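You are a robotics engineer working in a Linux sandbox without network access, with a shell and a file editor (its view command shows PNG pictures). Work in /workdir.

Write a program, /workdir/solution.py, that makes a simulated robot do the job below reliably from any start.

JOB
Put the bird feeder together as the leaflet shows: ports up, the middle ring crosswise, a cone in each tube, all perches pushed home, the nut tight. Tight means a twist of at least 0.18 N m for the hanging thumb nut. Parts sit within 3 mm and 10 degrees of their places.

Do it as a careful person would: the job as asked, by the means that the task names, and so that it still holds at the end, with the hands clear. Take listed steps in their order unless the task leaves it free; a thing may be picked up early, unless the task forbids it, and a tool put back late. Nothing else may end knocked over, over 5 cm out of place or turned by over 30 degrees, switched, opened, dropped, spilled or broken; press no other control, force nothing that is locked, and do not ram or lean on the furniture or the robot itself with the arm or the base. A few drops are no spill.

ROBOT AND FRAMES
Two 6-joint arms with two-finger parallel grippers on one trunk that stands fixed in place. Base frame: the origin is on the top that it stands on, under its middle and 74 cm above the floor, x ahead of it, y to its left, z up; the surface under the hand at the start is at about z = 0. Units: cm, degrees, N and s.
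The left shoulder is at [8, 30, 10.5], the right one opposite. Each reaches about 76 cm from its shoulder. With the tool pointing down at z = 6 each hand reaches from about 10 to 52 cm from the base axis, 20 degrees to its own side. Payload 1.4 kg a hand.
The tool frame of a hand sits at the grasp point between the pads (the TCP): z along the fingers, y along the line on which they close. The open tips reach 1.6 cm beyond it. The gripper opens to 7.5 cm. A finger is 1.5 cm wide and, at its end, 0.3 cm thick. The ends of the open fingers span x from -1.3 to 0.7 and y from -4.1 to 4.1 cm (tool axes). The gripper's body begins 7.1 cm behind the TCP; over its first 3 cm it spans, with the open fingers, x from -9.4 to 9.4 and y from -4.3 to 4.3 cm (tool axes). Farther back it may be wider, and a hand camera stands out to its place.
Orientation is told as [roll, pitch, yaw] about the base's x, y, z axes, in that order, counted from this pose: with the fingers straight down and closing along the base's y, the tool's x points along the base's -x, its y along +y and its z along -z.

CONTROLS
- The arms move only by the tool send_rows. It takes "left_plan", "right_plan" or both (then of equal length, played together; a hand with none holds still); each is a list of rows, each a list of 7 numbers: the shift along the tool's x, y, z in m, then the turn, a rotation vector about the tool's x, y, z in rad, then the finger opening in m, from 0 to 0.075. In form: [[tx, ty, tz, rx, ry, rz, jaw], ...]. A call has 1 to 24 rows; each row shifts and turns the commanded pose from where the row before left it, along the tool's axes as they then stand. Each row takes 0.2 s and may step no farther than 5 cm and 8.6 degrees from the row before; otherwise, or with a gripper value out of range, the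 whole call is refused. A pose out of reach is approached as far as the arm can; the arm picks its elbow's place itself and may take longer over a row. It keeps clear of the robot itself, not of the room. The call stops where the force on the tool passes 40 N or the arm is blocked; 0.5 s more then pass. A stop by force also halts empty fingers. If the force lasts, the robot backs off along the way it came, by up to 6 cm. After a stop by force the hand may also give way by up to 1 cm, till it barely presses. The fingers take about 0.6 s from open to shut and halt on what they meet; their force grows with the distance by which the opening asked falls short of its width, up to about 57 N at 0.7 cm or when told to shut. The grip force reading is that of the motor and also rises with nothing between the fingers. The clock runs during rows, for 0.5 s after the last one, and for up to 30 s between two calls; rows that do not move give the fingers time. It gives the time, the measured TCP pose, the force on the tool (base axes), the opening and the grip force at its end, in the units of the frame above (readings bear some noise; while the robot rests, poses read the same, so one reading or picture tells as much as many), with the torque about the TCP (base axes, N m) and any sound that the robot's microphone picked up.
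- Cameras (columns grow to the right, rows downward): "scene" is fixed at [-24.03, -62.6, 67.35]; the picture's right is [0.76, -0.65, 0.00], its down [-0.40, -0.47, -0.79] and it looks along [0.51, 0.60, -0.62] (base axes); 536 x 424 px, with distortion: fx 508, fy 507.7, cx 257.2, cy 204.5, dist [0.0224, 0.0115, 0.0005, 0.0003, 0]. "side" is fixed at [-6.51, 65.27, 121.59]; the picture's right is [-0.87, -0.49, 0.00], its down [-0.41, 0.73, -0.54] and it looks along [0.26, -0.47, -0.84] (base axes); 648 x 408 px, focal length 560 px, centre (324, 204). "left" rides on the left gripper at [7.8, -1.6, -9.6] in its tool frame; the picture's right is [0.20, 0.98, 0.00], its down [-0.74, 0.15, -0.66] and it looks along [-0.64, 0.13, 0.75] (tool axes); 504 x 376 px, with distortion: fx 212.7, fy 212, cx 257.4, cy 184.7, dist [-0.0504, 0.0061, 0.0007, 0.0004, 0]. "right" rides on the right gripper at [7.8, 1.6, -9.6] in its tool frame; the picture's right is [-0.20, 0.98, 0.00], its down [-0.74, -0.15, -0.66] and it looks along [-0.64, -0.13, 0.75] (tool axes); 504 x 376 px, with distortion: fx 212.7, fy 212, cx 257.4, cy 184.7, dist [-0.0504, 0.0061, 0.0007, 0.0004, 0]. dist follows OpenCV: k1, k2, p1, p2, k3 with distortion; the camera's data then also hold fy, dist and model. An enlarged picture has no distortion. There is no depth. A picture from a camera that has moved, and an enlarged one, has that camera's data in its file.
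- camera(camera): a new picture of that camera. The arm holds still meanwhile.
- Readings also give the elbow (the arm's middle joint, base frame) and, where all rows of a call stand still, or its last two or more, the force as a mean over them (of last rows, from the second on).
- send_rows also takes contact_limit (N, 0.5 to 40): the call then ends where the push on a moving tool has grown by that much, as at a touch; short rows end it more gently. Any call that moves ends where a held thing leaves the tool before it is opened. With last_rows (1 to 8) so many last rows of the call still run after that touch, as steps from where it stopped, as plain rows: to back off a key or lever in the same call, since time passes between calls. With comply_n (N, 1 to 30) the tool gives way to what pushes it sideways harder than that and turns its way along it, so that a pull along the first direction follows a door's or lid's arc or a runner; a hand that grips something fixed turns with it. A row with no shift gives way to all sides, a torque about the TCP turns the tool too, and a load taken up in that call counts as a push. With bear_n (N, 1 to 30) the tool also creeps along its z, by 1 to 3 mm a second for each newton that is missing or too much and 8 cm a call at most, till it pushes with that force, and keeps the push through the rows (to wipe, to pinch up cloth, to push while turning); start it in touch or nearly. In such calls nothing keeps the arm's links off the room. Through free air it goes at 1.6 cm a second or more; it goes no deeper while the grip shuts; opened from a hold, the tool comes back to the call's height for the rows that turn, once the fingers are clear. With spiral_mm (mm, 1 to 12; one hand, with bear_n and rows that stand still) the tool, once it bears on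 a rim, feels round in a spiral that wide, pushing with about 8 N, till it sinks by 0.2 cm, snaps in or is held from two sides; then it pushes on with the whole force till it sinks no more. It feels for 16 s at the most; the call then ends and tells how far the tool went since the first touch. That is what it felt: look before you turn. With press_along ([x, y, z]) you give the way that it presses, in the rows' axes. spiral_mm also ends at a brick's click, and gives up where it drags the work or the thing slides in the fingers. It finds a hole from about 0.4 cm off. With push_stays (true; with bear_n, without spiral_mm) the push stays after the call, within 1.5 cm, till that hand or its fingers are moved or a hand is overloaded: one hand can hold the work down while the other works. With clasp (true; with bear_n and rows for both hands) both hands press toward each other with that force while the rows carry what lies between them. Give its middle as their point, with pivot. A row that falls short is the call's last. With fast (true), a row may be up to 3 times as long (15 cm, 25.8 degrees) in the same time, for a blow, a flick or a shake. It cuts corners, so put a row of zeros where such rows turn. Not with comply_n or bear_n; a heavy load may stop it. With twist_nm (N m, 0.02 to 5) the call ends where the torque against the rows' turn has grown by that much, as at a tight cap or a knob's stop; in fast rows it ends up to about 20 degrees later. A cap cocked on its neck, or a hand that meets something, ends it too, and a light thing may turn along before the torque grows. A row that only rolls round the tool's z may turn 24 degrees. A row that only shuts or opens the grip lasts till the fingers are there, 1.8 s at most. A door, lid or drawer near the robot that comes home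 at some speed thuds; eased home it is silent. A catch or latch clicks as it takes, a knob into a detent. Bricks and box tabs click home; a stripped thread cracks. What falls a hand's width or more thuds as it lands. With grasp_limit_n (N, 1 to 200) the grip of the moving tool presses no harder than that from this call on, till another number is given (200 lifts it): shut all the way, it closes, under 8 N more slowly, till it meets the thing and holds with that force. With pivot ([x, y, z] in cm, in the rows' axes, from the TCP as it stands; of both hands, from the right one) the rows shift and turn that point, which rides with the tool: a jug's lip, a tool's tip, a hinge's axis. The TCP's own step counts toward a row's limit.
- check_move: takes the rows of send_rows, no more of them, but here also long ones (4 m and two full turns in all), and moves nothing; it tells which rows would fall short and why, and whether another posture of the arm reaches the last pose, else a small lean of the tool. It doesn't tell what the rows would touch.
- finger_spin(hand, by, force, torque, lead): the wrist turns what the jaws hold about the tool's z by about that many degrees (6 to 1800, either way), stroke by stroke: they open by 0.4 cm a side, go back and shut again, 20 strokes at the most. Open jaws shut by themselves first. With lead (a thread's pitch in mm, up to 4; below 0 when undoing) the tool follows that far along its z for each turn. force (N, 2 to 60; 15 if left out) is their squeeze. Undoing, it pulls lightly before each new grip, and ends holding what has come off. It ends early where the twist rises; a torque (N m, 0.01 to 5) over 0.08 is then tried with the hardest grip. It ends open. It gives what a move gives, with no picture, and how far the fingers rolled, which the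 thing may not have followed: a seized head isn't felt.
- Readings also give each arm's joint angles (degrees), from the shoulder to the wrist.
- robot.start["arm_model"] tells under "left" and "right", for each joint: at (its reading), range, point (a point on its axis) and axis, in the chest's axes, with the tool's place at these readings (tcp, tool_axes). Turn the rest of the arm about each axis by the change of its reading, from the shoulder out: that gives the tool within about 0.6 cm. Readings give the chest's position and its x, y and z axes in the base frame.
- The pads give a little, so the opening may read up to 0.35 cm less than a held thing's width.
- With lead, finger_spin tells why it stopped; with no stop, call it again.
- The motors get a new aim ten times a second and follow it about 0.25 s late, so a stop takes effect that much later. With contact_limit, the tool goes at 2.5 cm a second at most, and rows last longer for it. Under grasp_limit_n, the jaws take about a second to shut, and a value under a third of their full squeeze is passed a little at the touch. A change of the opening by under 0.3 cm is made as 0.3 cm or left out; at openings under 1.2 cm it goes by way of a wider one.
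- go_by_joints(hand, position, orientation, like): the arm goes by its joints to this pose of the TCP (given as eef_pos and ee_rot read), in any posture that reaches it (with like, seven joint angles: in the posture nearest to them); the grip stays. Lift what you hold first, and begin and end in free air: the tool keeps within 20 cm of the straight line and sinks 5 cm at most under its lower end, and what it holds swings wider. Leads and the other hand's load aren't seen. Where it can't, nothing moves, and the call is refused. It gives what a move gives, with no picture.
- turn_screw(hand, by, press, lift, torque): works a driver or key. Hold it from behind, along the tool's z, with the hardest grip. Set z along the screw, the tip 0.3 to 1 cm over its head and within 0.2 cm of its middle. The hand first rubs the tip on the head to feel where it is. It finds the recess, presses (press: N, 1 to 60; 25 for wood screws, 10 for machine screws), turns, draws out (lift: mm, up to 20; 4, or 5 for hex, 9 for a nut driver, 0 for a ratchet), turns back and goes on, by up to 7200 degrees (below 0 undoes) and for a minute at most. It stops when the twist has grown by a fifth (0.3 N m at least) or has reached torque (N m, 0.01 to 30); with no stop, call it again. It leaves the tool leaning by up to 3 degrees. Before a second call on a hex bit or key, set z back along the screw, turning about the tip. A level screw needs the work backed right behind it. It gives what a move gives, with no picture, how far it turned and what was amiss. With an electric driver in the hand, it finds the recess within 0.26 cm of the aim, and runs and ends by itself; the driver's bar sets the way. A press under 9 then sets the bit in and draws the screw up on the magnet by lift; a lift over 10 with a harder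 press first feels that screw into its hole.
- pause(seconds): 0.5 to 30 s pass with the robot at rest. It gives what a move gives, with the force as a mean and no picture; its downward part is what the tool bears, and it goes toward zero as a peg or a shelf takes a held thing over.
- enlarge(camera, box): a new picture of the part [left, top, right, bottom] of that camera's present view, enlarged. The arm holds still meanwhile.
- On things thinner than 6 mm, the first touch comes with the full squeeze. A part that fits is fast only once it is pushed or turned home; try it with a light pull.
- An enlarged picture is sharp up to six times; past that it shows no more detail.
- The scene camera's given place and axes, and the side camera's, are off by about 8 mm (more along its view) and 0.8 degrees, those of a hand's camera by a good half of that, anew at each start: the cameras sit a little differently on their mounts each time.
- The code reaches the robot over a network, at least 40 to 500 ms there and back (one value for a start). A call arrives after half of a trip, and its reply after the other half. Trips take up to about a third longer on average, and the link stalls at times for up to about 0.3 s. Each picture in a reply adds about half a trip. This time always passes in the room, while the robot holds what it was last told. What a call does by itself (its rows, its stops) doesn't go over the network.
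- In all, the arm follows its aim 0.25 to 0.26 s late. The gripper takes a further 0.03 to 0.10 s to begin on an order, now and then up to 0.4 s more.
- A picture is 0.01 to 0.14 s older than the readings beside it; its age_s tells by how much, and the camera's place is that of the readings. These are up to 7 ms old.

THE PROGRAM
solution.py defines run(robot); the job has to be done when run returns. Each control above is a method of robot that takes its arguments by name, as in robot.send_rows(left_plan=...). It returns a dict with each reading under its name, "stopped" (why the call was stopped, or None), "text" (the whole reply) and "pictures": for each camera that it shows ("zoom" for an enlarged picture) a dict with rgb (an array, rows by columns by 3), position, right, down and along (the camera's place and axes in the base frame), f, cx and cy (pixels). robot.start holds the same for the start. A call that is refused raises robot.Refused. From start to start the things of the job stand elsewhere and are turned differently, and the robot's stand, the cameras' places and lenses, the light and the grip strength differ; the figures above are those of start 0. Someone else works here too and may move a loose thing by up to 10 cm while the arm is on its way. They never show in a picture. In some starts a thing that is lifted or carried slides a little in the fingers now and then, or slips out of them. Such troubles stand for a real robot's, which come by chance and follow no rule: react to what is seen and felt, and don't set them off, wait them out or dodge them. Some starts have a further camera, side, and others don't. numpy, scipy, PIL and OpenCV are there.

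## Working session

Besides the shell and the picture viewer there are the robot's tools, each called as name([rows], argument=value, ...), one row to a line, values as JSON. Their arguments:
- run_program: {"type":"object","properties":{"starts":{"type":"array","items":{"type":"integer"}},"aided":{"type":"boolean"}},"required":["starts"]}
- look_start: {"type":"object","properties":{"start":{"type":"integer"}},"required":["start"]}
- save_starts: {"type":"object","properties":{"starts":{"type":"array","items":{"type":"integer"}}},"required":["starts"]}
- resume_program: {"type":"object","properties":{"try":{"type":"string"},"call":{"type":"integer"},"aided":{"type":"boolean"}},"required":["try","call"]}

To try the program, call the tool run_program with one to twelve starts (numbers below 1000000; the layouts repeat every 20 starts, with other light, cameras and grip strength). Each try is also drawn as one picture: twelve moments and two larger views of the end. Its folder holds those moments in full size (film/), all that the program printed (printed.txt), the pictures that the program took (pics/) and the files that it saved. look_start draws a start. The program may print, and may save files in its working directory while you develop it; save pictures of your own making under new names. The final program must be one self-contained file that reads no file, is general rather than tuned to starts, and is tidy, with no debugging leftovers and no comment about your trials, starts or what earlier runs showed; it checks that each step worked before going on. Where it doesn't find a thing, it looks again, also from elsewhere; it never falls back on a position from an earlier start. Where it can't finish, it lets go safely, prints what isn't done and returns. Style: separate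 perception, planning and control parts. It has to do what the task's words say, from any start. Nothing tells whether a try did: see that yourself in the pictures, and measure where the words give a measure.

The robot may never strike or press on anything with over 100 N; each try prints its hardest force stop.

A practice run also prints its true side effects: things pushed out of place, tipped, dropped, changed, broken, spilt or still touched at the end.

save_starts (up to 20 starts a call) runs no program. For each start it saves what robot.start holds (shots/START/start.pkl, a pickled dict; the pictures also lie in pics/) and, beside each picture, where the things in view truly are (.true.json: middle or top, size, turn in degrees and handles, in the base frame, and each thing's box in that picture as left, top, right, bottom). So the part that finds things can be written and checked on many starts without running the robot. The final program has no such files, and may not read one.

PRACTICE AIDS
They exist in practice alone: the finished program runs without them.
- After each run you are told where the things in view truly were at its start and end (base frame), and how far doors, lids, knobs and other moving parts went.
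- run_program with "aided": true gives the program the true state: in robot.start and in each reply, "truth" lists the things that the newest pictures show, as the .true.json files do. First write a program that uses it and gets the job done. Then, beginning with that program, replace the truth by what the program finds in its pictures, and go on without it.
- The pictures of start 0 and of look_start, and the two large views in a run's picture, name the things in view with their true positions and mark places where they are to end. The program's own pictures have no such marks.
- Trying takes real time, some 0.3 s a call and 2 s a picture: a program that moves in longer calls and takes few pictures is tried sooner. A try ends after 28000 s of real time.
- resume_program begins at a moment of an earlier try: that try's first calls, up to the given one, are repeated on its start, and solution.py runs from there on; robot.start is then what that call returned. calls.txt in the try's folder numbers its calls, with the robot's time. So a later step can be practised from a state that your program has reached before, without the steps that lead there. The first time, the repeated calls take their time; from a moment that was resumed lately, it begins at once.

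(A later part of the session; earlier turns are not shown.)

```bash
cd /workdir && cat src/60_arm.py src/70_work.py
```

```text
# ======================================================================================
# Control: the arms
# ======================================================================================

MAX_ROWS = 24
FRICTION_LAG = np.radians([0.1, 0.1, 0.07, 0.25, 0.28, 0.3])
COMPLIANCE = 0.01 / np.array([350, 380, 380, 20, 20, 20])      # radians for each N cm
PACE = np.array([40, 40, 35, 30, 25, 25])                       # cm of way that a radian counts for


def eased(count):
    """Fractions of a move that start and end gently."""
    t = np.arange(1, count + 1) / count
    return t if count < 4 else 0.5 * t + 0.25 * (1 - np.cos(np.pi * t))


def play(paths, rest=0, **options):
    """Leads each arm through its true joint angles, then rests; tells if a wanted touch ended it."""
    aims = {arm: arm.aims_for(path, 3 if options.get("fast") else 1) for arm, path in paths.items()}
    count = max(map(len, aims.values())) - 1 + rest
    aims = {arm: poses + poses[-1:] * (count + 1 - len(poses)) for arm, poses in aims.items()}
    lead = next(iter(aims))
    for first in range(0, count, MAX_ROWS):
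        legs = {arm: poses[first:first + MAX_ROWS + 1] for arm, poses in aims.items()}
        plans = {arm.name + "_plan": arm.rows_for(leg) for arm, leg in legs.items()}
        reply = lead.robot.send_rows(**plans, **options)
        lead.read(reply)
        lead.partner.read(reply)
        stop = reply["stopped"] or ("out of reach" if "out of reach" in reply["text"] else None)
        for arm, leg in legs.items():
            arm.aim = leg[-1]
            if stop:
                arm.halted(leg, reply["text"])
        DEV.move(lead, plans, options, reply)  # DEV
        if stop and "force on the tool changed" in reply["text"]:
            return True
        for arm in (lead, lead.partner):
            if stop and f"({arm.name} hand): the held thing left" in stop and arm.jaw < OPEN:
                arm.set_jaw(OPEN)
        if stop:
            raise Trouble(f"the {lead.name} arm was stopped: {stop}")
    return False


class Arm:
    """Moves one arm in true poses, by way of what its motors have to read for them."""

    def __init__(self, robot, name):
        start = robot.start
        self.robot, self.name = robot, name
        self.motors = Chain(start["arm_model"][name], start["chest position"])
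        self.chain = Chain(start["arm_model"][name], start["chest position"])
        self.offsets = np.zeros(6)
        self.partner = None
        self.read(start)
        self.aim = self.told            # the commanded pose, as the motors tell poses
        self.home = self.q_goal = self.q
        self.lead = np.zeros(6)         # how far the command runs ahead, against friction
        self.strain = np.zeros(6)       # and how far beyond that, to exert a force
        self.jaw = OPEN
        self.lens = View(start["pictures"][name])
        self.camera = self.mount = inverse(self.told) @ self.lens.pose

    def read(self, reply):
        angles = Rotation.from_euler("xyz", reply[self.name + "_ee_rot"], degrees=True)
        self.told = make_pose(angles.as_matrix(), reply[self.name + "_eef_pos"]) @ FINGERS_DOWN
        self.q_told = np.radians(reply[self.name + "_joint angles"])[JOINTS]
        self.q_told = self.joints_for(self.told)
        self.width = reply[self.name + "_gripper_width"]
        self.force = np.array(reply.get(self.name + "_mean force", reply[self.name + "_force"]))
        self.torque = np.array(reply[self.name + "_wrist_torque"])

    def joints_for(self, told):
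        q = self.motors.solve(told, self.q_told)
        return self.q_told if q is None else q

    def true_joints(self, q_told):
        return q_told + self.offsets + self.motors.sag(q_told)

    def told_for(self, q):
        return self.motors.forward(q - self.offsets - self.motors.sag(q - self.offsets))

    @property
    def q(self):
        return self.true_joints(self.q_told)

    @property
    def place(self):
        return self.chain.forward(self.q)

    @property
    def goal(self):
        return self.chain.forward(self.q_goal)

    @property
    def foot(self):
        return self.chain.points[0]

    @property
    def opening(self):
        return max(self.width, self.jaw)

    @property
    def lag(self):
        """How far something keeps the hand from its goal."""
        return self.place[:3, 3] - self.goal[:3, 3]

    def grips(self, part):
        return self.jaw == 0 and -0.45 < self.width - part.kind.width < 0.35

    def adopt(self, offsets, camera, foot):
        """Takes on a calibration."""
        self.q_goal = self.q_goal + offsets - self.offsets
        self.offsets, self.camera = offsets, camera
        self.chain.low, self.chain.high = self.motors.low + offsets, self.motors.high + offsets
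        self.chain.move(shift(foot))

    def prospect(self, tool, opening=OPEN):
        """The view, without a picture of its own, that the camera would have from that pose."""
        view = copy.copy(self.lens)
        view.pose, view.blinds = tool @ self.camera, hand_shapes(tool, opening)
        return view

    def look(self, points=None):
        """A picture of the hand's camera, enlarged to frame the points if there are any."""
        if points is None:
            reply = self.robot.camera(camera=self.name)
            view = View(reply["pictures"][self.name])
        else:
            box = self.prospect(self.place).frame(points)
            reply = self.robot.enlarge(camera=self.name, box=box)
            view = View(reply["pictures"]["zoom"])
        view.q, view.hand, view.width = self.q_told, self.name, self.width
        self.locate(view)
        view.blinds += hand_shapes(self.partner.place, self.partner.width)
        DEV.view(self, view, reply)  # DEV
        return view

    def locate(self, view):
        tool = self.chain.forward(self.true_joints(view.q))
        view.pose, view.blinds = tool @ self.camera, hand_shapes(tool, view.width)

    def aims_for(self, path, stride):
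        """The commanded poses, from the present one on, that lead through the joint angles."""
        aims, before = [self.aim], self.q
        for q in path:
            share = np.clip((q - before) / np.radians(0.1), -1, 1)
            self.lead = self.lead * (1 - np.abs(share)) + FRICTION_LAG * share
            self.q_goal = before = q
            step = difference(self.told_for(q + self.lead + self.strain), aims[-1])
            pieces = int(max(norm(step[:3]) / 4.8, norm(step[3:]) / np.radians(8.3)) / stride) + 1
            aims += [nudged(aims[-1], step * (k + 1) / pieces) for k in range(pieces)]
        return aims

    def rows_for(self, aims):
        steps = [inverse(a) @ b for a, b in zip(aims, aims[1:])]
        return [np.r_[step[:3, 3] / 100, rotation_vector(step[:3, :3]), self.jaw / 100].round(9).tolist()
                for step in steps]

    def halted(self, leg, text):
        """Finds the commanded pose again after a stop on the way through these aims."""
        self.aim, self.q_goal = self.told, self.q
        self.lead = self.strain = np.zeros(6)
        if "on the row's line" in text:
            line = [nudged(a, t * difference(b, a)) for a, b in zip(leg, leg[1:])
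                    for t in np.linspace(0, 1, 20)]
            self.aim = min(line, key=lambda aim: norm(difference(aim, self.told) / doubt(1, 10)))

    def sweep(self, waypoints, speed=22, rest=1):
        """Goes by the joints through the waypoints, at about that many cm a second."""
        path, q = [], self.q_goal
        for goal in waypoints:
            way = np.abs((goal - q) * PACE).max()
            path += [q + (goal - q) * t for t in eased(int(way / (0.2 * speed)) + 1)]
            q = goal
        return play({self: path}, rest)

    def path_through(self, poses):
        q, path = self.q_goal, []
        for pose in poses:
            solved = self.chain.solve(pose, q)
            q = q if solved is None else solved
            path.append(q)
        return path

    def line(self, goal, speed=8, rest=0, **options):
        """Goes straight to a pose, at about that many cm a second."""
        start, step = self.goal, difference(goal, self.goal)
        count = int(max(norm(step[:3]), 20 * norm(step[3:])) / (0.2 * speed)) + 1
        return play({self: self.path_through(nudged(start, step * t) for t in eased(count))}, rest, **options)

    def trim(self):
        """After a move through free air: learns from how far the arm has ended off its goal."""
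        miss = difference(self.told, self.told_for(self.q_goal))
        self.aim = nudged(self.aim, miss * np.repeat([0.4, 0.2], 3))
        return norm(miss[:3])

    def settle(self, goal, within=0.15, tries=3):
        """Goes straight to a pose in free air, and again while it ends too far off."""
        for _ in range(tries):
            self.line(goal, 6)
            if self.trim() < within:
                break

    @contextmanager
    def backing_out(self):
        """Takes the hand straight back to where it is now if there is trouble."""
        start = self.goal
        try:
            yield
        except Trouble:
            self.strain = self.partner.strain = np.zeros(6)
            with suppress(Trouble):
                self.line(start, 4)
            raise

    def exert(self, force, point):
        """From the next move on, the hand pushes with that force at that point."""
        rider = shift(transform(inverse(self.goal), point))
        self.strain = COMPLIANCE * (force @ self.chain.jacobian(self.q_goal, rider)[1][:3])

    def bear_down(self, forces, point):
        """Presses down at the point with one of the forces after the other."""
        for force in forces:
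            self.exert(-force * Z, point)
            play({self: [self.q_goal]})

    def set_jaw(self, opening, **options):
        self.jaw = min(OPEN, opening)
        return play({self: []}, 1, **options)


# ======================================================================================
# Control: looking round and handling things
# ======================================================================================

class Bench:
    """The two arms, what they know of the room, and the ways in which they keep that up to date."""

    def __init__(self, robot):
        self.robot = robot
        self.arms = left, right = Arm(robot, "left"), Arm(robot, "right")
        left.partner, right.partner = right, left
        self.fixed = {name: View(picture) for name, picture in robot.start["pictures"].items()
                      if name in ("scene", "side")}
        self.scene = None
        self.leaflet = None             # points on the leaflet's board
        self.lost = list(KIT)           # the kinds of the loose parts whose places aren't known
        DEV.arms = self.arms  # DEV

    def make_way(self, arm, postures):
        """Takes the other arm aside if it is near any of these postures."""
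        other = arm.partner
        if any(q is None for q in postures):
            raise Trouble(f"no fitting posture for the {arm.name} arm")
        if min(arms_gap(arm, q, other.q) for q in postures) < 2.5:
            self.go(other, sidestep(Space(other, self.scene, partner=[arm.q, *postures])), polite=False)

    def go(self, arm, q, polite=True):
        """Takes the arm to a posture through free air, with an eye on the base where it passes near."""
        if q is None:
            raise Trouble(f"no fitting posture for the {arm.name} arm")
        if polite:
            self.make_way(arm, [q])
        space = Space(arm, self.scene)
        way = space.route(arm.q_goal, q, 2.5) or space.route(arm.q_goal, q, 1.2)
        if way is None:
            raise Trouble(f"no free way for the {arm.name} arm")
        rod = balls(transform(self.scene.base.place, np.linspace(0 * Z, ROD_TOP * Z, 8)), 0)
        for goal in way:
            start = arm.q_goal
            for end in np.linspace(start, goal, int(travel(start, goal) / 22) + 2)[1:]:
                hands = np.concatenate([Body(arm, mid).hand for mid in np.linspace(arm.q_goal, end, 3)])
                if gap_between(hands, rod) < 10 and travel(start, goal) > 1:
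                    self.check_base()
                arm.sweep([end], rest=0)
        arm.trim()

    def check_base(self):
        """Makes sure that the base still stands where it did, if any camera can see it."""
        base = self.scene.base
        points = base.points[::40]
        bodies = {arm: Body(arm, arm.q, arm.width).all for arm in self.arms}
        options = []
        for camera, view in [*self.fixed.items(), *((arm, arm.prospect(arm.place, arm.width)) for arm in self.arms)]:
            spheres = np.concatenate([body for arm, body in bodies.items() if arm is not camera]
                                     + [balls(part.points[::4], 0.6) for part in self.scene.parts if part.carrier])
            seen = unhidden(points, view, view.blinds) & ~screened(points, view.eye, spheres)
            options.append((seen.mean() + 0.15 * (camera in self.arms), camera))
        share, camera = max(options, key=lambda option: option[0])
        if share > 0.5:
            around = np.concatenate([points + offset for offset in lattice(X, Y, 8, 8)])
            pose = base_shift(base, camera.look() if camera in self.arms else self.look_from(camera, around))
            if pose is not None:
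                base.pose = pose
                raise Trouble("the base has been moved")
        else: DEV.notes.append(("shift", DEV.calls, "none", 0, 0, np.zeros(3)))  # DEV

    def look_from(self, name, points):
        """An enlarged picture of a fixed camera."""
        reply = self.robot.enlarge(camera=name, box=self.fixed[name].frame(points))
        view = View(reply["pictures"]["zoom"])
        DEV.view(None, view, reply)  # DEV
        return view

    def look_round(self, postures):
        """Views from those of each arm's postures that it can get to."""
        views = []
        for arm, wanted in postures.items():
            for q in tour(arm.q, wanted) + [arm.home]:
                space = Space(arm, self.scene)
                way = space.route(arm.q_goal, q, 3.5) if space.clearance(q) > 1 else None
                if way:
                    arm.sweep(way, 28, 2)
                    views.append(arm.look())
        return views

    def table_points(self, arm):
        """Points of the table on this arm's side of the base."""
        points = TABLE[::12, ::12].reshape(-1, 3) + Z
        aside = (points[:, 1] - self.scene.base.place[1, 3]) * np.sign(arm.foot[1])
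        return points[(aside > -8) & (aside < 52) & (points[:, 0] > 12) & (points[:, 0] < 52)
                      & (norm(points - arm.foot, axis=1) < 56)]

    def survey(self):
        """Looks all over the table, calibrates the arms by it, and finds what stands there."""
        views = [arm.look() for arm in self.arms]
        for arm, view in zip(self.arms, views):
            arm.lens.free = view.free
        dish = spot_dish([*self.fixed.values(), *views])
        scene = self.scene = Scene(self.arms, Part(BASE, shift(dish)))
        front = max(arm.place[0, 3] for arm in self.arms) + 13
        scene.fixtures = np.r_[(front, 0, 15) + lattice(Y, Z / 4, 70, 2),
                               (35, 0, 3.5) + lattice(X / 3, Y, 70, 2),
                               dish + Shape(lathe([(7, 0), (7, ROD_TOP), (0, ROD_TOP)])).sample(600)]
        rod = dish + np.outer((10, 18, 25), Z)
        spaces = [Space(arm, scene) for arm in self.arms]
        views += self.look_round({space.arm: survey_postures(space, self.table_points(space.arm), 12)
                                  + survey_postures(space, rod, 3, (40, 65)) for space in spaces})
        pairs = match_views(views)
        for arm, calibration in zip(self.arms, calibrate_arms(self.arms, views, pairs)):
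            arm.adopt(*calibration)
        self.reframe(np.eye(4), views)
        leaning = find_base(views, 2).pose
        scene.base.pose = shift(leaning[:3, 3] * (1, 1, 0))
        self.reframe(scene.base.pose @ turn(Z, heading(leaning[:3, 0])) @ inverse(leaning), views)
        self.leaflet = find_leaflet(triangulate(views, pairs))
        self.take_stock(views)

    def reframe(self, change, views):
        for arm in self.arms:
            arm.chain.move(change)
            for view in views:
                if view.hand == arm.name:
                    arm.locate(view)

    def take_stock(self, views):
        """Finds the trays and all loose parts anew."""
        scene = self.scene
        self.lost += [part.kind for part in scene.parts[1:]]
        scene.parts, scene.trays = [scene.base], find_trays(views)
        for anyhow, kind in itertools.product((False, True), dict.fromkeys([FULL_RING, HALF_RING] + KIT)):
            rests = kind.rests if anyhow or kind is NUT else kind.rests[:1]
            for guess in seek(kind, rests, views, scene, self.lost.count(kind)) if kind in self.lost else ():
                scene.parts.append(Part(kind, guess.pose))
                self.lost.remove(kind)
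        change = table_tilt(scene)
        self.reframe(change, views)
        for part in scene.parts:
            part.pose = scene.rested(part.kind, change @ part.pose)
        scene.fixtures = np.r_[self.leaflet, scene.tray_points()]
        print("   lost", [kind.name for kind in self.lost])  # DEV

    def search(self):
        """Looks all over the table again."""
        for arm in self.arms:
            self.go(arm, arm.home)
        self.take_stock(self.look_round({arm: survey_postures(Space(arm, self.scene), self.table_points(arm), 12)
                                         for arm in self.arms}))

    def square_up(self):
        """Finds the base's place, and how its square rod is turned, from several sides."""
        base, whole, tops = self.scene.base, [], []
        for arm, aside in itertools.product(self.arms, (-20, 15)):
            marks = transform(base.place, np.outer((0, 12, ROD_TOP), Z))
            wanted = direction(heading(arm.foot - marks[0]) + aside)
            q = lookout(Space(arm, self.scene), marks, (24, 32),
                        lambda eye: 1 - angle_between((eye - marks[0]) * (1, 1, 0), wanted) / 60)
            if q is not None:
                self.go(arm, q)
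                self.check_base()
                whole.append(arm.look(base.surroundings(2)))
                tops.append(arm.look(transform(base.place, np.outer((14, 26), Z))))
        if len(whole) < 2:
            raise Trouble("the base can't be seen from two sides")
        guess = find_stack(base, whole, 3, 90)
        if guess.support < BASE.proof:
            raise Trouble("the base isn't where it was")
        rods = [Guess(BASE.shape, guess.pose @ turn(Z, yaw), doubt(0.1, [0.3, 0.3, 8]))
                for yaw in range(-45, 45, 15) if base.kind is BASE]
        for rod in rods:
            fit([rod], tops, 0.12)
        print("   yaw", guess.pose[:3, 3], round(guess.support, 2), [(round(heading(g.pose[:3, 0])), round(float(g.support), 2)) for g in rods])  # DEV
        best = max(rods, key=lambda rod: rod.support, default=guess)
        base.pose = shift(guess.pose[:3, 3] * (1, 1, 0)) @ turn(Z, heading(best.pose[:3, 0]))

    def lose(self, part):
        self.scene.parts.remove(part)
        self.lost.append(part.kind)

    def inspect(self, part):
        """Takes a close look from two sides at how a part lies."""
        arm, views = min(self.arms, key=lambda arm: norm(arm.foot - part.middle)), []

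        def liking(eye):
            novelty = min([40] + [angle_between(eye - part.middle, view.eye - part.middle) for view in views])
            return unit(eye - part.middle)[2] * (novelty / 40) ** 2

        for _ in range(2):
            self.go(arm, lookout(Space(arm, self.scene), part.middle + lattice(X, Y, 2, 2), (18, 28), liking))
            views.append(arm.look(part.surroundings(2.5)))
        guess = find_resting(part.kind, part.middle * (1, 1, 0) + self.scene.level(part.middle[None]) * Z, views)
        if guess.support < part.kind.proof:
            self.lose(part)
            raise Trouble(f"the {part.kind.name} isn't where it was")
        part.pose = guess.pose

    def see_lying(self, arm, part):
        """Corrects the place of a part that lies before the arm's camera."""
        guess = find_lying(part, arm.look(part.surroundings(1.8)))
        if guess.support < part.kind.proof:
            self.lose(part)
            raise Trouble(f"the {part.kind.name} isn't where it was")
        part.place = guess.pose

    def see_held(self, part):
        """Corrects the place of a part in the fingers."""
        guess = find_held(part, part.carrier.look(part.surroundings(0.8)))
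        if guess.support < part.kind.proof or not part.carrier.grips(part):
            raise Trouble(f"the {part.kind.name} doesn't sit in the fingers")
        part.place = guess.pose

    def grasp(self, arm, part):
        arm.set_jaw(0, grasp_limit_n=part.kind.squeeze)
        if not arm.grips(part):
            print("   width", arm.width)  # DEV
            arm.set_jaw(opening_for(part.kind))
            self.lose(part)
            raise Trouble(f"the fingers missed the {part.kind.name}")
        part.origin, part.pose, part.carrier = part.place, inverse(arm.place) @ part.place, arm
        part.pose = shift(-transform(part.pose, part.kind.middle)[1] * Y) @ part.pose

    def take(self, arm, part, tool):
        """Picks a part up with the hand in that pose."""
        grasp = inverse(part.place) @ tool
        arm.jaw = OPEN
        self.make_way(arm, [arm.chain.reach(HOVER @ tool), arm.chain.reach(tool)])
        self.go(arm, arm.chain.reach(HOVER @ tool))
        self.see_lying(arm, part)
        tool = part.place @ grasp
        arm.jaw = opening_for(part.kind)
        arm.line(HOVER @ tool, rest=1)
        with arm.backing_out():
            arm.settle(tool, 0.12)
            self.grasp(arm, part)
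            arm.line(HOVER @ tool, rest=1)
        self.see_held(part)

    def fetch(self, parts, arms):
        """Takes the handiest of these parts from above."""
        options = []
        for part, arm in itertools.product(parts, arms):
            space = Space(arm, self.scene, without=[part], partner=[])
            options += [(ease_of(space, tool, opening_for(part.kind)) * liking, arm, part, tool)
                        for liking, tool in top_grasps(part)]
        ease, arm, part, tool = max(options, key=lambda option: option[0])
        if not ease:
            raise Trouble(f"no way to grasp the {part.kind.name}")
        self.take(arm, part, tool)
        return part

    def let_go(self, part, way_out):
        """Opens the fingers and takes the hand off by that shift."""
        arm = part.carrier
        part.pose, part.carrier = part.place, None
        arm.set_jaw(opening_for(part.kind))
        arm.line(way_out @ arm.goal)
        arm.jaw = OPEN

    def put(self, part, place):
        """Sets a held part down."""
        arm, tool = part.carrier, place @ inverse(part.pose)
        self.make_way(arm, [arm.chain.reach(HOVER @ tool), arm.chain.reach(tool)])
        self.go(arm, arm.chain.reach(HOVER @ tool))
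        self.see_held(part)
        arm.line(place @ inverse(part.pose), 5)
        self.let_go(part, HOVER)
        part.pose = place
```

```bash
cd /workdir && cat src/80_job.py dev/devlog.py dev/main.py dev/e14.py dev/build.sh dev/res.sh dev/state.py dev/ed.py dev/fits.py dev/pics.py dev/mv.py dev/offline.py
```

```text
# ======================================================================================
# The job
# ======================================================================================

ATTEMPTS = 4
FLEX = 0.055                            # cm for each N by which two arms bend beyond their readings


class Assembly(Bench):
    """Builds the feeder in the order of the leaflet."""

    def loose(self, *kinds):
        """The loose parts of the first of these kinds of which there are any."""
        for _ in range(3):
            for kind in kinds:
                parts = [part for part in self.scene.parts if part.kind is kind]
                if parts:
                    return parts
            self.search()
        raise Trouble(f"no {kinds[0].name} to be found")

    def sight_socket(self, perch, ring, mouth, loose):
        """The socket's mouth as the perch's arm has to reckon it, and the perch's tip from there."""
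        own = perch.carrier.look(np.r_[perch.points, [ring.middle]])
        other = ring.carrier.look(np.r_[perch.points, ring.surroundings(0)])
        seen_perch, seen_ring = relate(perch, ring, own, other, loose)
        if seen_perch.support < 0.7 * PERCH.proof or seen_ring.support < RING.proof:
            raise Trouble("a perch and its ring aren't to be seen together")
        if loose:
            perch.place = seen_perch.pose
        e = inverse(seen_ring.pose @ mouth) @ seen_perch.pose; print("   rel", e[:3, 3], np.degrees(e[:2, 2]))  # DEV
        return seen_ring.pose @ mouth, (inverse(seen_ring.pose @ mouth) @ seen_perch.pose)[:3, 3]

    def press(self, perch, socket, stages):
        """Presses the perch into the socket with one (force, depth) after the other."""
        pusher, holder = perch.carrier, perch.carrier.partner
        for force, depth in stages:
            tool = socket @ shift(-(depth + FLEX * force) * Z) @ inverse(perch.pose)
            pusher.exert(-force * socket[:3, 2], socket[:3, 3])
            holder.exert(force * socket[:3, 2], socket[:3, 3])
            play({pusher: pusher.path_through([tool]), holder: [holder.q_goal]}, 1)

    def start_perch(self, perch, ring, mouth):
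        """Gets the perch's tip into the socket, whose pose it returns."""
        pusher, socket = perch.carrier, ring.place @ mouth
        for attempt in range(10):
            pusher.settle(socket @ shift((0.8 if attempt else 1.3) * Z) @ inverse(perch.pose))
            socket, tip = self.sight_socket(perch, ring, mouth, True)
            if norm(tip[:2]) < 0.3:
                pusher.settle(socket @ shift(0.3 * Z) @ inverse(perch.pose), 0.1)
                self.press(perch, socket, [(0, 0.3), (4, 0.5)])
                _, tip = self.sight_socket(perch, ring, mouth, False)
                if norm(tip[:2]) < 0.18 and tip[2] < -0.16:
                    return socket
                self.press(perch, socket, [(0, 0)])
        raise Trouble("a perch didn't find its socket")

    def measure_perch(self, ring, side):
        """How deep the perch is in its socket, as the free hand sees it; None if it isn't there."""
        arm, socket = ring.carrier.partner, ring.place @ socket_pose(side, 0)
        marks = transform(socket, np.outer((0.5, 3, 5.5), Z))
        blinds = [(ring.kind.shape, ring.place), *hand_shapes(ring.carrier.place, ring.carrier.width)]
        self.go(arm, lookout(Space(arm, self.scene), marks, (19, 27),
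                             lambda eye: 1 - abs(unit(eye - marks[1]) @ socket[:3, 2]), blinds), polite=False)
        return perch_depth(ring, side, arm.look(np.r_[ring.surroundings(0.5), [transform(socket, 7 * Z)]]))

    def fit_perch(self, ring):
        """Fetches a perch with the other hand and pushes it home in a held ring."""
        holder, pusher = ring.carrier, ring.carrier.partner
        side = 180 if ring.kind is RING else 0
        perch = self.fetch([part for part in self.scene.parts if part.kind is PERCH], [pusher])
        if perch.pose[0, 2] > 0:
            about = shift(PERCH_LENGTH * Z) @ turn(X, 180)
            perch.pose, perch.origin = perch.pose @ about, perch.origin @ about
        holder.set_jaw(0, grasp_limit_n=200)
        place, mouth = meeting(self.scene, ring, perch, side)
        self.go(holder, holder.chain.reach(place @ inverse(ring.pose)))
        self.see_held(ring)
        self.go(pusher, pusher.chain.reach(ring.place @ mouth @ shift(3 * Z) @ inverse(perch.pose)), polite=False)
        with pusher.backing_out():
            socket = self.start_perch(perch, ring, mouth)
            most = 24
            self.press(perch, socket, [(0.35 * most, 0.7), (0.6 * most, 1.1), (0.8 * most, 1.4), (most, 1.5),
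                                       (0.5 * most, 1.5), (0, 1.5)])
        self.let_go(perch, shift(-3 * pusher.place[:3, 2]))
        self.measure_perch(ring, side)
        self.scene.parts.remove(perch)
        ring.kind = RINGS[RINGS.index(ring.kind) + 1]

    def ready_ring(self):
        """A ring with both its perches."""
        if self.loose(*RINGS[::-1])[0].kind is not FULL_RING:
            self.loose(PERCH)
            ring = self.fetch(self.loose(*RINGS[::-1]), self.arms)
            while ring.kind is not FULL_RING:
                self.fit_perch(ring)

    def take_for_rod(self, kind, seat):
        """Gets such a part into a hand in a way that suits the rod; returns it and its yaw there."""
        for _ in range(3):
            parts = self.loose(kind)
            if kind is NUT:
                self.inspect(parts[0])
            ways = threading_ways(self.scene, kind, self.scene.base.place @ seat)
            print("   ways", len(ways), round(ways[0][0], 2), ways[0][1].name, round(ways[0][3]))  # DEV
            if parts[0].carrier is None:
                if choice := handiest(self.scene, parts, ways):
                    arm, part, part.pose, grasp, yaw = choice
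                    self.take(arm, part, part.pose @ grasp)
                    return part, yaw
                parts = [self.fetch(parts, self.arms)]
            places = (staging_place(self.scene, parts[0], arm, grasp) for _, arm, grasp, _ in ways[::8])
            self.put(parts[0], next(place for place in places if place is not None))
        raise Trouble(f"no way to take the {kind.name} to the rod")

    def see_base(self, arm):
        base = self.scene.base
        guess = find_stack(base, [arm.look(base.surroundings(2.5))])
        if guess.support < BASE.proof:
            raise Trouble("the base isn't where it was")
        base.pose = shift(guess.pose[:3, 3] * (1, 1, 0)) @ turn(Z, heading(guess.pose[:3, 0]))

    def take_places(self, part, height, yaw):
        """Brings the part over the rod, and the other hand where it sees the rod from the side."""
        arm, foot = part.carrier, self.scene.base.place[:3, 3]
        tools = [holding(part, foot + z * Z, yaw) for z in np.linspace(ROD_TOP + 2.5, height, 5)]
        postures = [arm.chain.reach(tool) for tool in tools]
        self.make_way(arm, postures)
        self.go(arm, postures[0])

        def liking(eye):
            return (abs(unit((eye - foot) * (1, 1, 0)) @ tools[0][:3, 1]) ** 2 - abs(eye[2] - ROD_TOP + 4) / 40
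                    - max(0, 20 - norm((eye - foot)[:2])) / 10)

        marks = foot + np.outer((0, height, ROD_TOP + 3), Z)
        self.go(arm.partner, lookout(Space(arm.partner, self.scene, partner=postures), marks, (20, 32), liking), False)
        self.see_base(arm.partner)
        self.see_held(part)

    def sight_rod(self, part, height):
        """The base's foot, by the rod at that height, as the arm that holds the part has to reckon it."""
        arm, base = part.carrier, self.scene.base
        points = np.r_[part.surroundings(0.3), transform(base.place, np.outer((height, max(height - 5, 0)), Z))]
        seen_part, seen_base = relate(part, base, arm.look(points), arm.partner.look(points))
        if seen_part.support < 0.7 * part.kind.proof or seen_base.support < BASE.proof:
            raise Trouble(f"the {part.kind.name} and the rod aren't to be seen together")
        part.place = seen_part.pose
        foot = transform(seen_base.pose, height * Z) - height * Z
        print("   rel", part.place[:3, 3] - foot, np.degrees(part.place[:2, 2]))  # DEV
        return foot

    def thread(self, part, yaw):
        """Gets the held part onto the rod's tip. Returns the base's foot as its arm reckons it."""
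        arm, foot, entry = part.carrier, self.scene.base.place[:3, 3], ROD_TOP - part.kind.bore
        for attempt in range(8):
            arm.settle(holding(part, foot + (ROD_TOP + (0.5 if attempt else 1.2)) * Z, yaw))
            foot = self.sight_rod(part, ROD_TOP)
            if attempt and norm((part.place[:3, 3] - foot)[:2]) < 0.3:
                arm.settle(holding(part, foot + (entry + 0.25) * Z, yaw), 0.1)
                if part.kind is NUT:
                    return foot
                arm.line(holding(part, foot + (entry - 0.8) * Z, yaw), 2)
                offset = part.place[:3, 3] - self.sight_rod(part, ROD_TOP)
                if norm(offset[:2]) < 0.6 and offset[2] < entry - 0.3:
                    return foot
        raise Trouble(f"the {part.kind.name} didn't go over the rod")

    def feel_down(self, part, foot, heights, yaw):
        """Lowers a part from height to height; tells whether it went freely all the way."""
        for height in heights:
            part.carrier.line(holding(part, foot + height * Z, yaw), 5)
            if part.carrier.lag[2] > 0.55:
                print("   jam", height, part.carrier.lag)  # DEV
                return False
        return True

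    def lower(self, part, foot, height, yaw):
        """Brings a threaded part down over the rod's shoulder to its seat at that height."""
        arm = part.carrier
        heights = np.arange(min(ROD_SHOULDER + 0.9, part.place[2, 3] + 1), max(ROD_SHOULDER - 2.2, height + 0.8), -0.7)
        for twist in (0, 6, -6, 12, -12):
            if self.feel_down(part, foot, heights, yaw + twist):
                break
        else:
            raise Trouble(f"the {part.kind.name} sticks on the rod")
        arm.line(holding(part, foot + (height + 1.1) * Z, yaw + twist), 6)
        foot = self.sight_rod(part, height)
        arm.line(holding(part, foot + (height + 0.7) * Z, yaw + twist), 3)
        arm.line(holding(part, foot + (height + 0.1) * Z, yaw + twist), 2)
        arm.bear_down((1.5, 0) if part.kind in (CONE, WASHER) else (3, 8, 3, 0), part.middle)

    def bring(self, kind, seat):
        """Fetches such a part and leaves it on the rod."""
        if kind is FULL_RING:
            self.ready_ring()
        part, yaw = self.take_for_rod(kind, seat)
        arm = part.carrier
        self.take_places(part, seat[2, 3], yaw)
        with arm.backing_out():
            self.lower(part, self.thread(part, yaw), seat[2, 3], yaw)
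        self.let_go(part, shift(-6 * arm.place[:3, 2]))
        self.lose(part)

    def see_threaded(self, kind, seat):
        """Where such a part is on the rod, told from its seat; None if there is none."""
        base = self.scene.base
        part = Part(kind, base.place @ seat)
        points = np.r_[part.surroundings(2.5), [part.middle - 8 * Z]]
        guess = find_threaded(part, base, [arm.look(points) for arm in self.arms])
        return inverse(part.place) @ guess.pose if guess.support > kind.proof else None

    def mount(self, kind, height, angle):
        base, seat = self.scene.base, shift(height * Z) @ turn(Z, angle)
        self.bring(kind, seat)
        self.see_base(max(self.arms, key=lambda arm: norm(arm.place[:2, 3] - base.middle[:2])))
        self.see_threaded(kind, seat)
        self.lost.remove(kind)
        base.kind = base.kind.joined(kind, seat, period=180)
        print("   TRUE", [(t["name"][-5:], t["centre"], t["yaw"], t["tilt"]) for t in sorted(DEV.truth or [], key=lambda t: -t["centre"][2] - 99 * ("base" in t["name"])) if norm(t["centre"][:2] - base.middle[:2]) < 3][:3])  # DEV

    def recover(self):
        """Frees both hands and finds the base again."""
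        for arm in self.arms:
            part = self.scene.held_by(arm)
            if part and (arm.width < 0.3 or arm.jaw):
                self.lose(part)
                arm.jaw = OPEN
            elif part:
                self.put(part, spare_place(self.scene, part))
        self.square_up()

    def persist(self, step, *arguments):
        """Does a step, and after trouble sorts things out and does it again."""
        for attempts_left in range(ATTEMPTS, 0, -1):
            try:
                if attempts_left < ATTEMPTS:
                    self.recover()
                return step(*arguments)
            except Trouble as trouble:
                print("!!", DEV.calls, trouble)  # DEV
                if attempts_left == 1:
                    raise

import pickle as _pk, time as _time, io as _io, base64 as _b64, zlib as _zl, traceback as _tb
class _Dev:
    def __init__(s): s.views=[]; s.moves=[]; s.tag=''; s.truth=None; s.calls=0; s.t0=_time.time(); s.reply=None; s.fits=[]; s.notes=[]; s.checks={}; s.arms=[]
    def view(s,arm,view,reply):
        s.calls+=1; view.h=arm.name if arm else 'fixed'; view.tag=s.tag; view.call=s.calls; view.truth=s.truth=reply.get('truth')
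        view.hands=[(a.place,a.width) for a in ((arm,arm.partner) if arm else ())]
        view.index=len(s.views); s.views.append({k:(cv2.imencode('.png',v)[1] if k=='rgb' else v) for k,v in view.__dict__.items() if k not in('blinds','edges','grain','hsv','free') and not k.startswith('_')})
    def move(s,arm,plan,options,reply):
        s.calls+=1; s.truth=reply.get('truth'); s.reply=reply
        s.moves.append(dict(call=s.calls,h=arm.name,tag=s.tag,opt=options,aim=arm.aim,told=arm.told,q=arm.q,q_goal=arm.q_goal,pose=arm.place,goal=arm.goal,d={k:v for k,v in reply.items() if k!='pictures'}))
        extra=[l for l in reply['text'].split('\n') if not l.startswith(('left_','right_','chest','time_s','left joints allow','right joints allow','stops so far'))]
        if extra: print('   [%d]'%s.calls,arm.name,' | '.join(extra)[:200])
    def fit(s,guesses,views,marks):
        rec=dict(tag=s.tag,call=s.calls,poses=[g.pose for g in guesses],support=[g.support for g in guesses],views=[])
        for j,v in enumerate(views):
            px=[];su=[]
            for i,g in enumerate(guesses):
                m=marks[i*len(views)+j]
                if len(m)>2:
                    _,p,n,ga=project_marks(g.shape,g.pose,m,v); px.append(p); su.append(nearest_edges(v,p,n,np.hypot(.02*norm(ga,axis=1),.9))[1])
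            rec['views'].append((getattr(v,'index',None),v.pose,np.concatenate(px).astype(np.float32) if px else np.zeros((0,2)),np.concatenate(su).astype(np.float16) if px else np.zeros(0)))
        s.fits.append(rec)
    def true(s,word):
        return [t for t in s.truth or [] if word in t['name']]
    def check(s,job,label):
        G=globals(); names={id(v):k for k,v in G.items() if isinstance(v,(Kind,Shape)) or (isinstance(v,type) and v.__module__==Kind.__module__)}
        class P(_pk.Pickler):
            def persistent_id(p,o): return 'robot' if o is job.robot else names.get(id(o))
        for v in [a.lens for a in job.arms]+list(job.fixed.values()): v.rgb=v.rgb*0; v.__dict__.pop('hsv',0)
        f=_io.BytesIO(); P(f).dump(job); s.checks[s.calls]=(label,_b64.b64encode(_zl.compress(f.getvalue())).decode()); s.tag=label
        print('== call',s.calls,label,'t=%.0f'%(s.reply['time_s'] if s.reply else 0),'real',round(_time.time()-s.t0))
    def restore(s,robot):
        G=globals()
        if 'STATE' not in G: return None
        class U(_pk.Unpickler):
            def persistent_load(u,k): return robot if k=='robot' else G[k]
        job=U(_io.BytesIO(_zl.decompress(_b64.b64decode(STATE[1])))).load(); s.arms=job.arms; s.calls=STATE[0]
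        return job
    def save(s,job=None):
        arms=[dict(name=a.name,offsets=a.offsets,camera=a.camera,mount=a.mount,chain=a.chain.__dict__,motors=a.motors.__dict__) for a in s.arms]
        _pk.dump(dict(views=s.views,moves=s.moves,arms=arms,fits=s.fits,notes=s.notes,checks=s.checks),open('log.pkl','wb')); print('real',round(_time.time()-s.t0),'cpu',round(_time.process_time()),'calls',s.calls,'pics',len(s.views))
DEV=_Dev()
_print=print; _lines=[]
def print(*a,**k):
    f=_io.StringIO(); _print(*a,file=f); _lines.append(f.getvalue())
    if __name__=='sol': _print(*a)
    else: open('dev.txt','a').write(f.getvalue())
np.set_printoptions(precision=2,suppress=True,linewidth=200)
def run(robot):
    try: main(robot)
    except Exception: print(_tb.format_exc())
    DEV.save(); _print(''.join([l for l in _lines if l.startswith('==')][-1:]+[l[:110].strip()+'\n' for l in _lines if l.startswith('!!')][-4:]),''.join(_lines)[-160:])
def main(robot):
    b=DEV.restore(robot)
    if b is None: b=Assembly(robot); b.step=0
    steps=[b.survey,lambda:b.persist(b.square_up)]+[lambda s=s:b.persist(b.mount,*s) for s in LEAFLET]
    while b.step<len(steps):
        steps[b.step](); b.step+=1; DEV.check(b,'step%d'%b.step)
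def main(robot):
    b=Assembly(robot); b.survey(); b.persist(b.square_up); b.step=2; DEV.check(b,'step2'); sc=b.scene
    nut,yaw=b.take_for_rod(NUT,shift(NUT_SEAT*Z)); arm=nut.carrier
    tilt=angle_between(nut.pose[:3,2],-Z); first,last=stroke_range(sc,arm,tilt); print('tilt',tilt,first,last)
    b.take_places(nut,NUT_SEAT,first)
    b.nut,b.yaw,b.last=nut,first,last
    b.foot=b.thread(nut,first)
    b.sight_rod(nut,ROD_TOP)
    DEV.check(b,'nut')
#!/bin/bash
# build.sh [experiment.py]: development build with logging
cd /workdir; cat src/*.py dev/devlog.py $@ > solution.py; python3 -m py_compile solution.py; date
#!/bin/bash
# res.sh RUN CALL [exp]
cd /workdir; dev/build.sh ${3:-dev/main.py}; python3 dev/state.py $1 $2
"state.py RUN CALL: appends that checkpoint to solution.py"
import sys,pickle,glob
L=pickle.load(open(glob.glob(f'/workdir/runs/{sys.argv[1]}*')[0]+'/log.pkl','rb')); c=int(sys.argv[2])
open('/workdir/solution.py','a').write(f'\nSTATE=({c},"{L["checks"][c][1]}")\n'); print(L['checks'][c][0],len(L['checks'][c][1]))
def sub(path,a,b,n=1):
    import glob; path=glob.glob('/workdir/src/'+path+'*')[0] if '/' not in path else path
    s=open(path).read(); assert a in s,(path,a); open(path,'w').write(s.replace(a,b,n))
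def between(path,a,b,new):
    import glob; path=glob.glob('/workdir/src/'+path+'*')[0] if '/' not in path else path
    s=open(path).read(); i=s.index(a); j=s.index(b,i) if b else len(s); open(path,'w').write(s[:i]+new+s[j:])
"fits.py RUN call_from call_to [cols] [size]: the fits made between these calls"
from offline import *
L=load_run(sys.argv[1]); a,b=int(sys.argv[2]),int(sys.argv[3]); size=int(sys.argv[5]) if len(sys.argv)>5 else 380; ims=[];lab=[]
for r in L['fits']:
    if a<=r['call']<=b:
        for i,_,px,su in r['views']:
            if i is not None: v=L['views'][i]; ims.append(overlay(v,px,su,scale=size/v.rgb.shape[1])); lab.append(f"c{v.call} {v.h[0]} {r['tag']} "+' '.join('%.2f'%x for x in r['support']))
print(len(ims)); sheet(ims[:20],int(sys.argv[4]) if len(sys.argv)>4 else 4,labels=lab)
"pics.py run tag[,tag]|i,j,k|a-b [cols] [scale]: contact sheet (upright)"
from offline import *
V=load_run(glob.glob(f'/workdir/runs/{sys.argv[1]}*')[0])['views']; sel=sys.argv[2].split(','); sc=float(sys.argv[4]) if len(sys.argv)>4 else 1
def want(v):
    for s in sel:
        if s==v.tag or s==str(v.index): return True
        if '-' in s and s[0].isdigit() and int(s.split('-')[0])<=v.index<=int(s.split('-')[1]): return True
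W=[v for v in V if want(v)]
sheet([cv2.resize(v.rgb,None,fx=sc,fy=sc,interpolation=cv2.INTER_AREA) for v in W],int(sys.argv[3]) if len(sys.argv)>3 else 3,labels=[f'{v.index} {v.h[0]} {v.tag} c{v.call}' for v in W])
"mv.py RUN a b: moves between calls"
from offline import *
L=pickle.load(open(glob.glob(f'/workdir/runs/{sys.argv[1]}*')[0]+'/log.pkl','rb'))
word=sys.argv[4:] 
for m in L['moves']:
    if int(sys.argv[2])<=m['call']<=int(sys.argv[3]):
        d=m['d']; h=m['h']; e=difference(m['pose'],m['goal'])/doubt(1,1)
        T=d.get('truth') or []; out=[]
        for w in word:
            c=[t for t in T if w in t['name']]
            if c: t=min(c,key=lambda t:norm(t['centre']-m['pose'][:3,3])); out.append((t['centre'],t['yaw'],t['tilt']))
        print(m['call'],h[0],'%.0f'%d['time_s'],m['pose'][:3,3].round(1),'e',e.round(1),'F',np.round(d[h+'_force']),'w',d[h+'_gripper_width'],*out)
import glob,pickle,sys,time
def load(upto='99'):
    g={'__name__':'sol'}
    import types
    m=types.ModuleType('sol'); sys.modules['sol']=m
    for f in sorted(glob.glob('/workdir/src/*.py')):
        if f.split('/')[-1][:2]<=upto: exec(compile(open(f).read(),f,'exec'),m.__dict__)
    exec(compile(open('/workdir/dev/devlog.py').read(),'devlog','exec'),m.__dict__)
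    return {k:v for k,v in m.__dict__.items() if not k.startswith('__')}
globals().update(load())
np.set_printoptions(precision=2,suppress=True,linewidth=200)
class Obj: pass
def load_run(run):
    if '/' not in run: run=sorted(glob.glob(f'/workdir/runs/{run}*'))[0]
    L=pickle.load(open(run+'/log.pkl','rb')); V=[]
    for d in L['views']:
        v=View.__new__(View); v.__dict__.update(d); v.blinds=[]; v._ridges={}; V.append(v)
        if v.rgb.ndim<3: v.rgb=cv2.imdecode(v.rgb,1)
        for p,w in d.get('hands',[]): v.blinds+=hand_shapes(p,w)
    L['views']=V; A={}
    for d in L['arms']:
        a=Obj(); a.__dict__.update(d)
        for k in('chain','motors'): c=Chain.__new__(Chain); c.__dict__.update(d[k]); setattr(a,k,c)
        A[a.name]=a
    L['arms']=A
    return L
def sheet(ims,cols,out='/workdir/dev/m.png',labels=None,flip=True):
    h=max(i.shape[0] for i in ims); w=max(i.shape[1] for i in ims); W=np.zeros((h*((len(ims)+cols-1)//cols),w*cols,3),np.uint8)
    for k,i in enumerate(ims):
        W[h*(k//cols):h*(k//cols)+i.shape[0],w*(k%cols):w*(k%cols)+i.shape[1]]=i[::-1,::-1] if flip else i
        if labels: cv2.putText(W,str(labels[k]),(w*(k%cols)+3,h*(k//cols)+13),0,.45,(255,0,0),1,cv2.LINE_AA)
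    cv2.imwrite(out,W[...,::-1])

def overlay(view,px,su,scale=1,crop=None):
    im=view.rgb; o=np.zeros(2)
    if crop and len(px):
        c=(px.min(0)+px.max(0))/2; half=max((px.max(0)-px.min(0)).max()/2*1.15,20); o=c-half; scale=crop/(2*half)
        im=cv2.warpAffine(im,np.array([[scale,0,-o[0]*scale],[0,scale,-o[1]*scale]]),(crop,crop),flags=cv2.INTER_CUBIC)
    else: im=cv2.warpAffine(im,np.array([[scale,0,0],[0,scale,0.]]),(int(im.shape[1]*scale),int(im.shape[0]*scale)),flags=cv2.INTER_LINEAR)
    for p,s in zip((px-o)*scale,su): cv2.circle(im,tuple(int(x) for x in p*16),12,(255,255,255) if s>.4 else (255,0,0),-1,cv2.LINE_AA,4)
    return im
def fit_images(rec,V,**k): return [overlay(V[i],px,su,**k) for i,_,px,su in rec['views']]
def rectify(v,T,a,b,ra,rb,o=np.zeros(3),s=50):
    A,B=np.meshgrid(np.arange(ra[0],ra[1],1/s),np.arange(rb[0],rb[1],1/s))
    im=read_pixels(v.rgb,v.project(transform(T,o+A[...,None]*a+B[...,None]*b))); im=np.uint8(255*(im/255.)**.6)
    for k in range(int(np.ceil(ra[0])),int(ra[1])+1):
        for m in range(int(np.ceil(rb[0])),int(rb[1])+1): cv2.circle(im,(int((k-ra[0])*s),int((m-rb[0])*s)),1,(255,0,0) if k and m else (0,255,0),-1)
        cv2.putText(im,str(k),(int((k-ra[0])*s),10),0,.35,(255,0,0),1)
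    for m in range(int(np.ceil(rb[0])),int(rb[1])+1): cv2.putText(im,str(m),(0,int((m-rb[0])*s)),0,.35,(255,0,0),1)
    return im
def load_check(run,call):
    import io,zlib,base64
    L=pickle.load(open(glob.glob(f'/workdir/runs/{run}*')[0]+'/log.pkl','rb')); G=sys.modules['sol'].__dict__
    class U(pickle.Unpickler):
        def persistent_load(u,k): return None if k=='robot' else G[k]
    return U(io.BytesIO(zlib.decompress(base64.b64decode(L['checks'][call][1])))).load()
```

```bash
cd /workdir && tail -25 runs/022_start37/dev.txt && cd dev && python3 fits.py 022_start37 118 130 3 460
```

```text
   climb lookout [0.7 0.7 0.7 0.7] [ -3.   4.   5.  14.  60.  15. -27.  28.]
   climb lookout [0.7 0.7 0.7 0.7] [  1.   4.   0. -43.  37. -25. -17.  31.]
   climb lookout [0.7 0.7 0.7 0.7] [ 1.  1. -3. 26. 50.  8. -4. 29.]
   stack [-0.05  0.    0.07 -0.   -0.02  0.02] 0.65
   yaw [30.14 -7.81  0.07] 0.65 [(-59, 0.49), (-1, 0.79), (-1, 0.79), (-1, 0.79), (-1, 0.79), (23, 0.59)]
== call 87 step2 t=210 real 325
   climb lookout [0.7  0.69 0.7  0.69] [ -2.  -6.  -3. -58.   0. -17.  40.  20.]
   climb lookout [0.48 0.46 0.46 0.47] [ -1.   3.   3. -90.   7. -18. -21.  23.]
   resting [(46, 0.71), (-134, 0.54), (46, 0.71), (-134, 0.54), (130, 0.37), (152, 0.31), (141, 0.27), (-129, 0.31)]
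   ways 149 1.0 right 42
   handiest right 0.58 42
   lying nut [ 0.1   0.02 -0.17  0.02 -0.02  0.31] 0.55/0.63
   held nut [-0.13 -0.01  0.14  0.19 -2.64 -0.08] 0.59/0.80 2.7
tilt 77.44452385687669 99 -15
   climb lookout [ 0.63  0.31 -0.02  0.47] [ 5. -5. -8. 56. 39. 15. 13. 31.]
   stack [-0.03 -0.03  0.11  0.03  0.03 -0.01] 0.69
   held nut [-0.01 -0.01  0.01  0.1  -0.07  0.39] 0.58/0.52 2.7
      relate [-0.12 -0.24 -0.12] 0.93 [0.56 0.73] [-0.    0.04 -0.   -1.76 -0.07 -0.01]
   rel [-0.05 -0.33 25.67] [-0.31  2.14]
      relate [ 0.   -0.48 -0.12] 0.84 [0.58 0.69] [-0.   -0.01 -0.    0.17  0.01 -0.03]
   rel [ 0.06 -0.19 25.09] [0.21 0.34]
      relate [ 0.   -0.36 -0.12] 0.98 [0.59 0.72] [ 0.01 -0.08 -0.05 -0.89 -0.15  0.18]
   rel [ 0.05  0.12 24.89] [0.01 1.11]
== call 129 nut t=288 real 432
real 432 cpu 82 calls 129 pics 61
6
```

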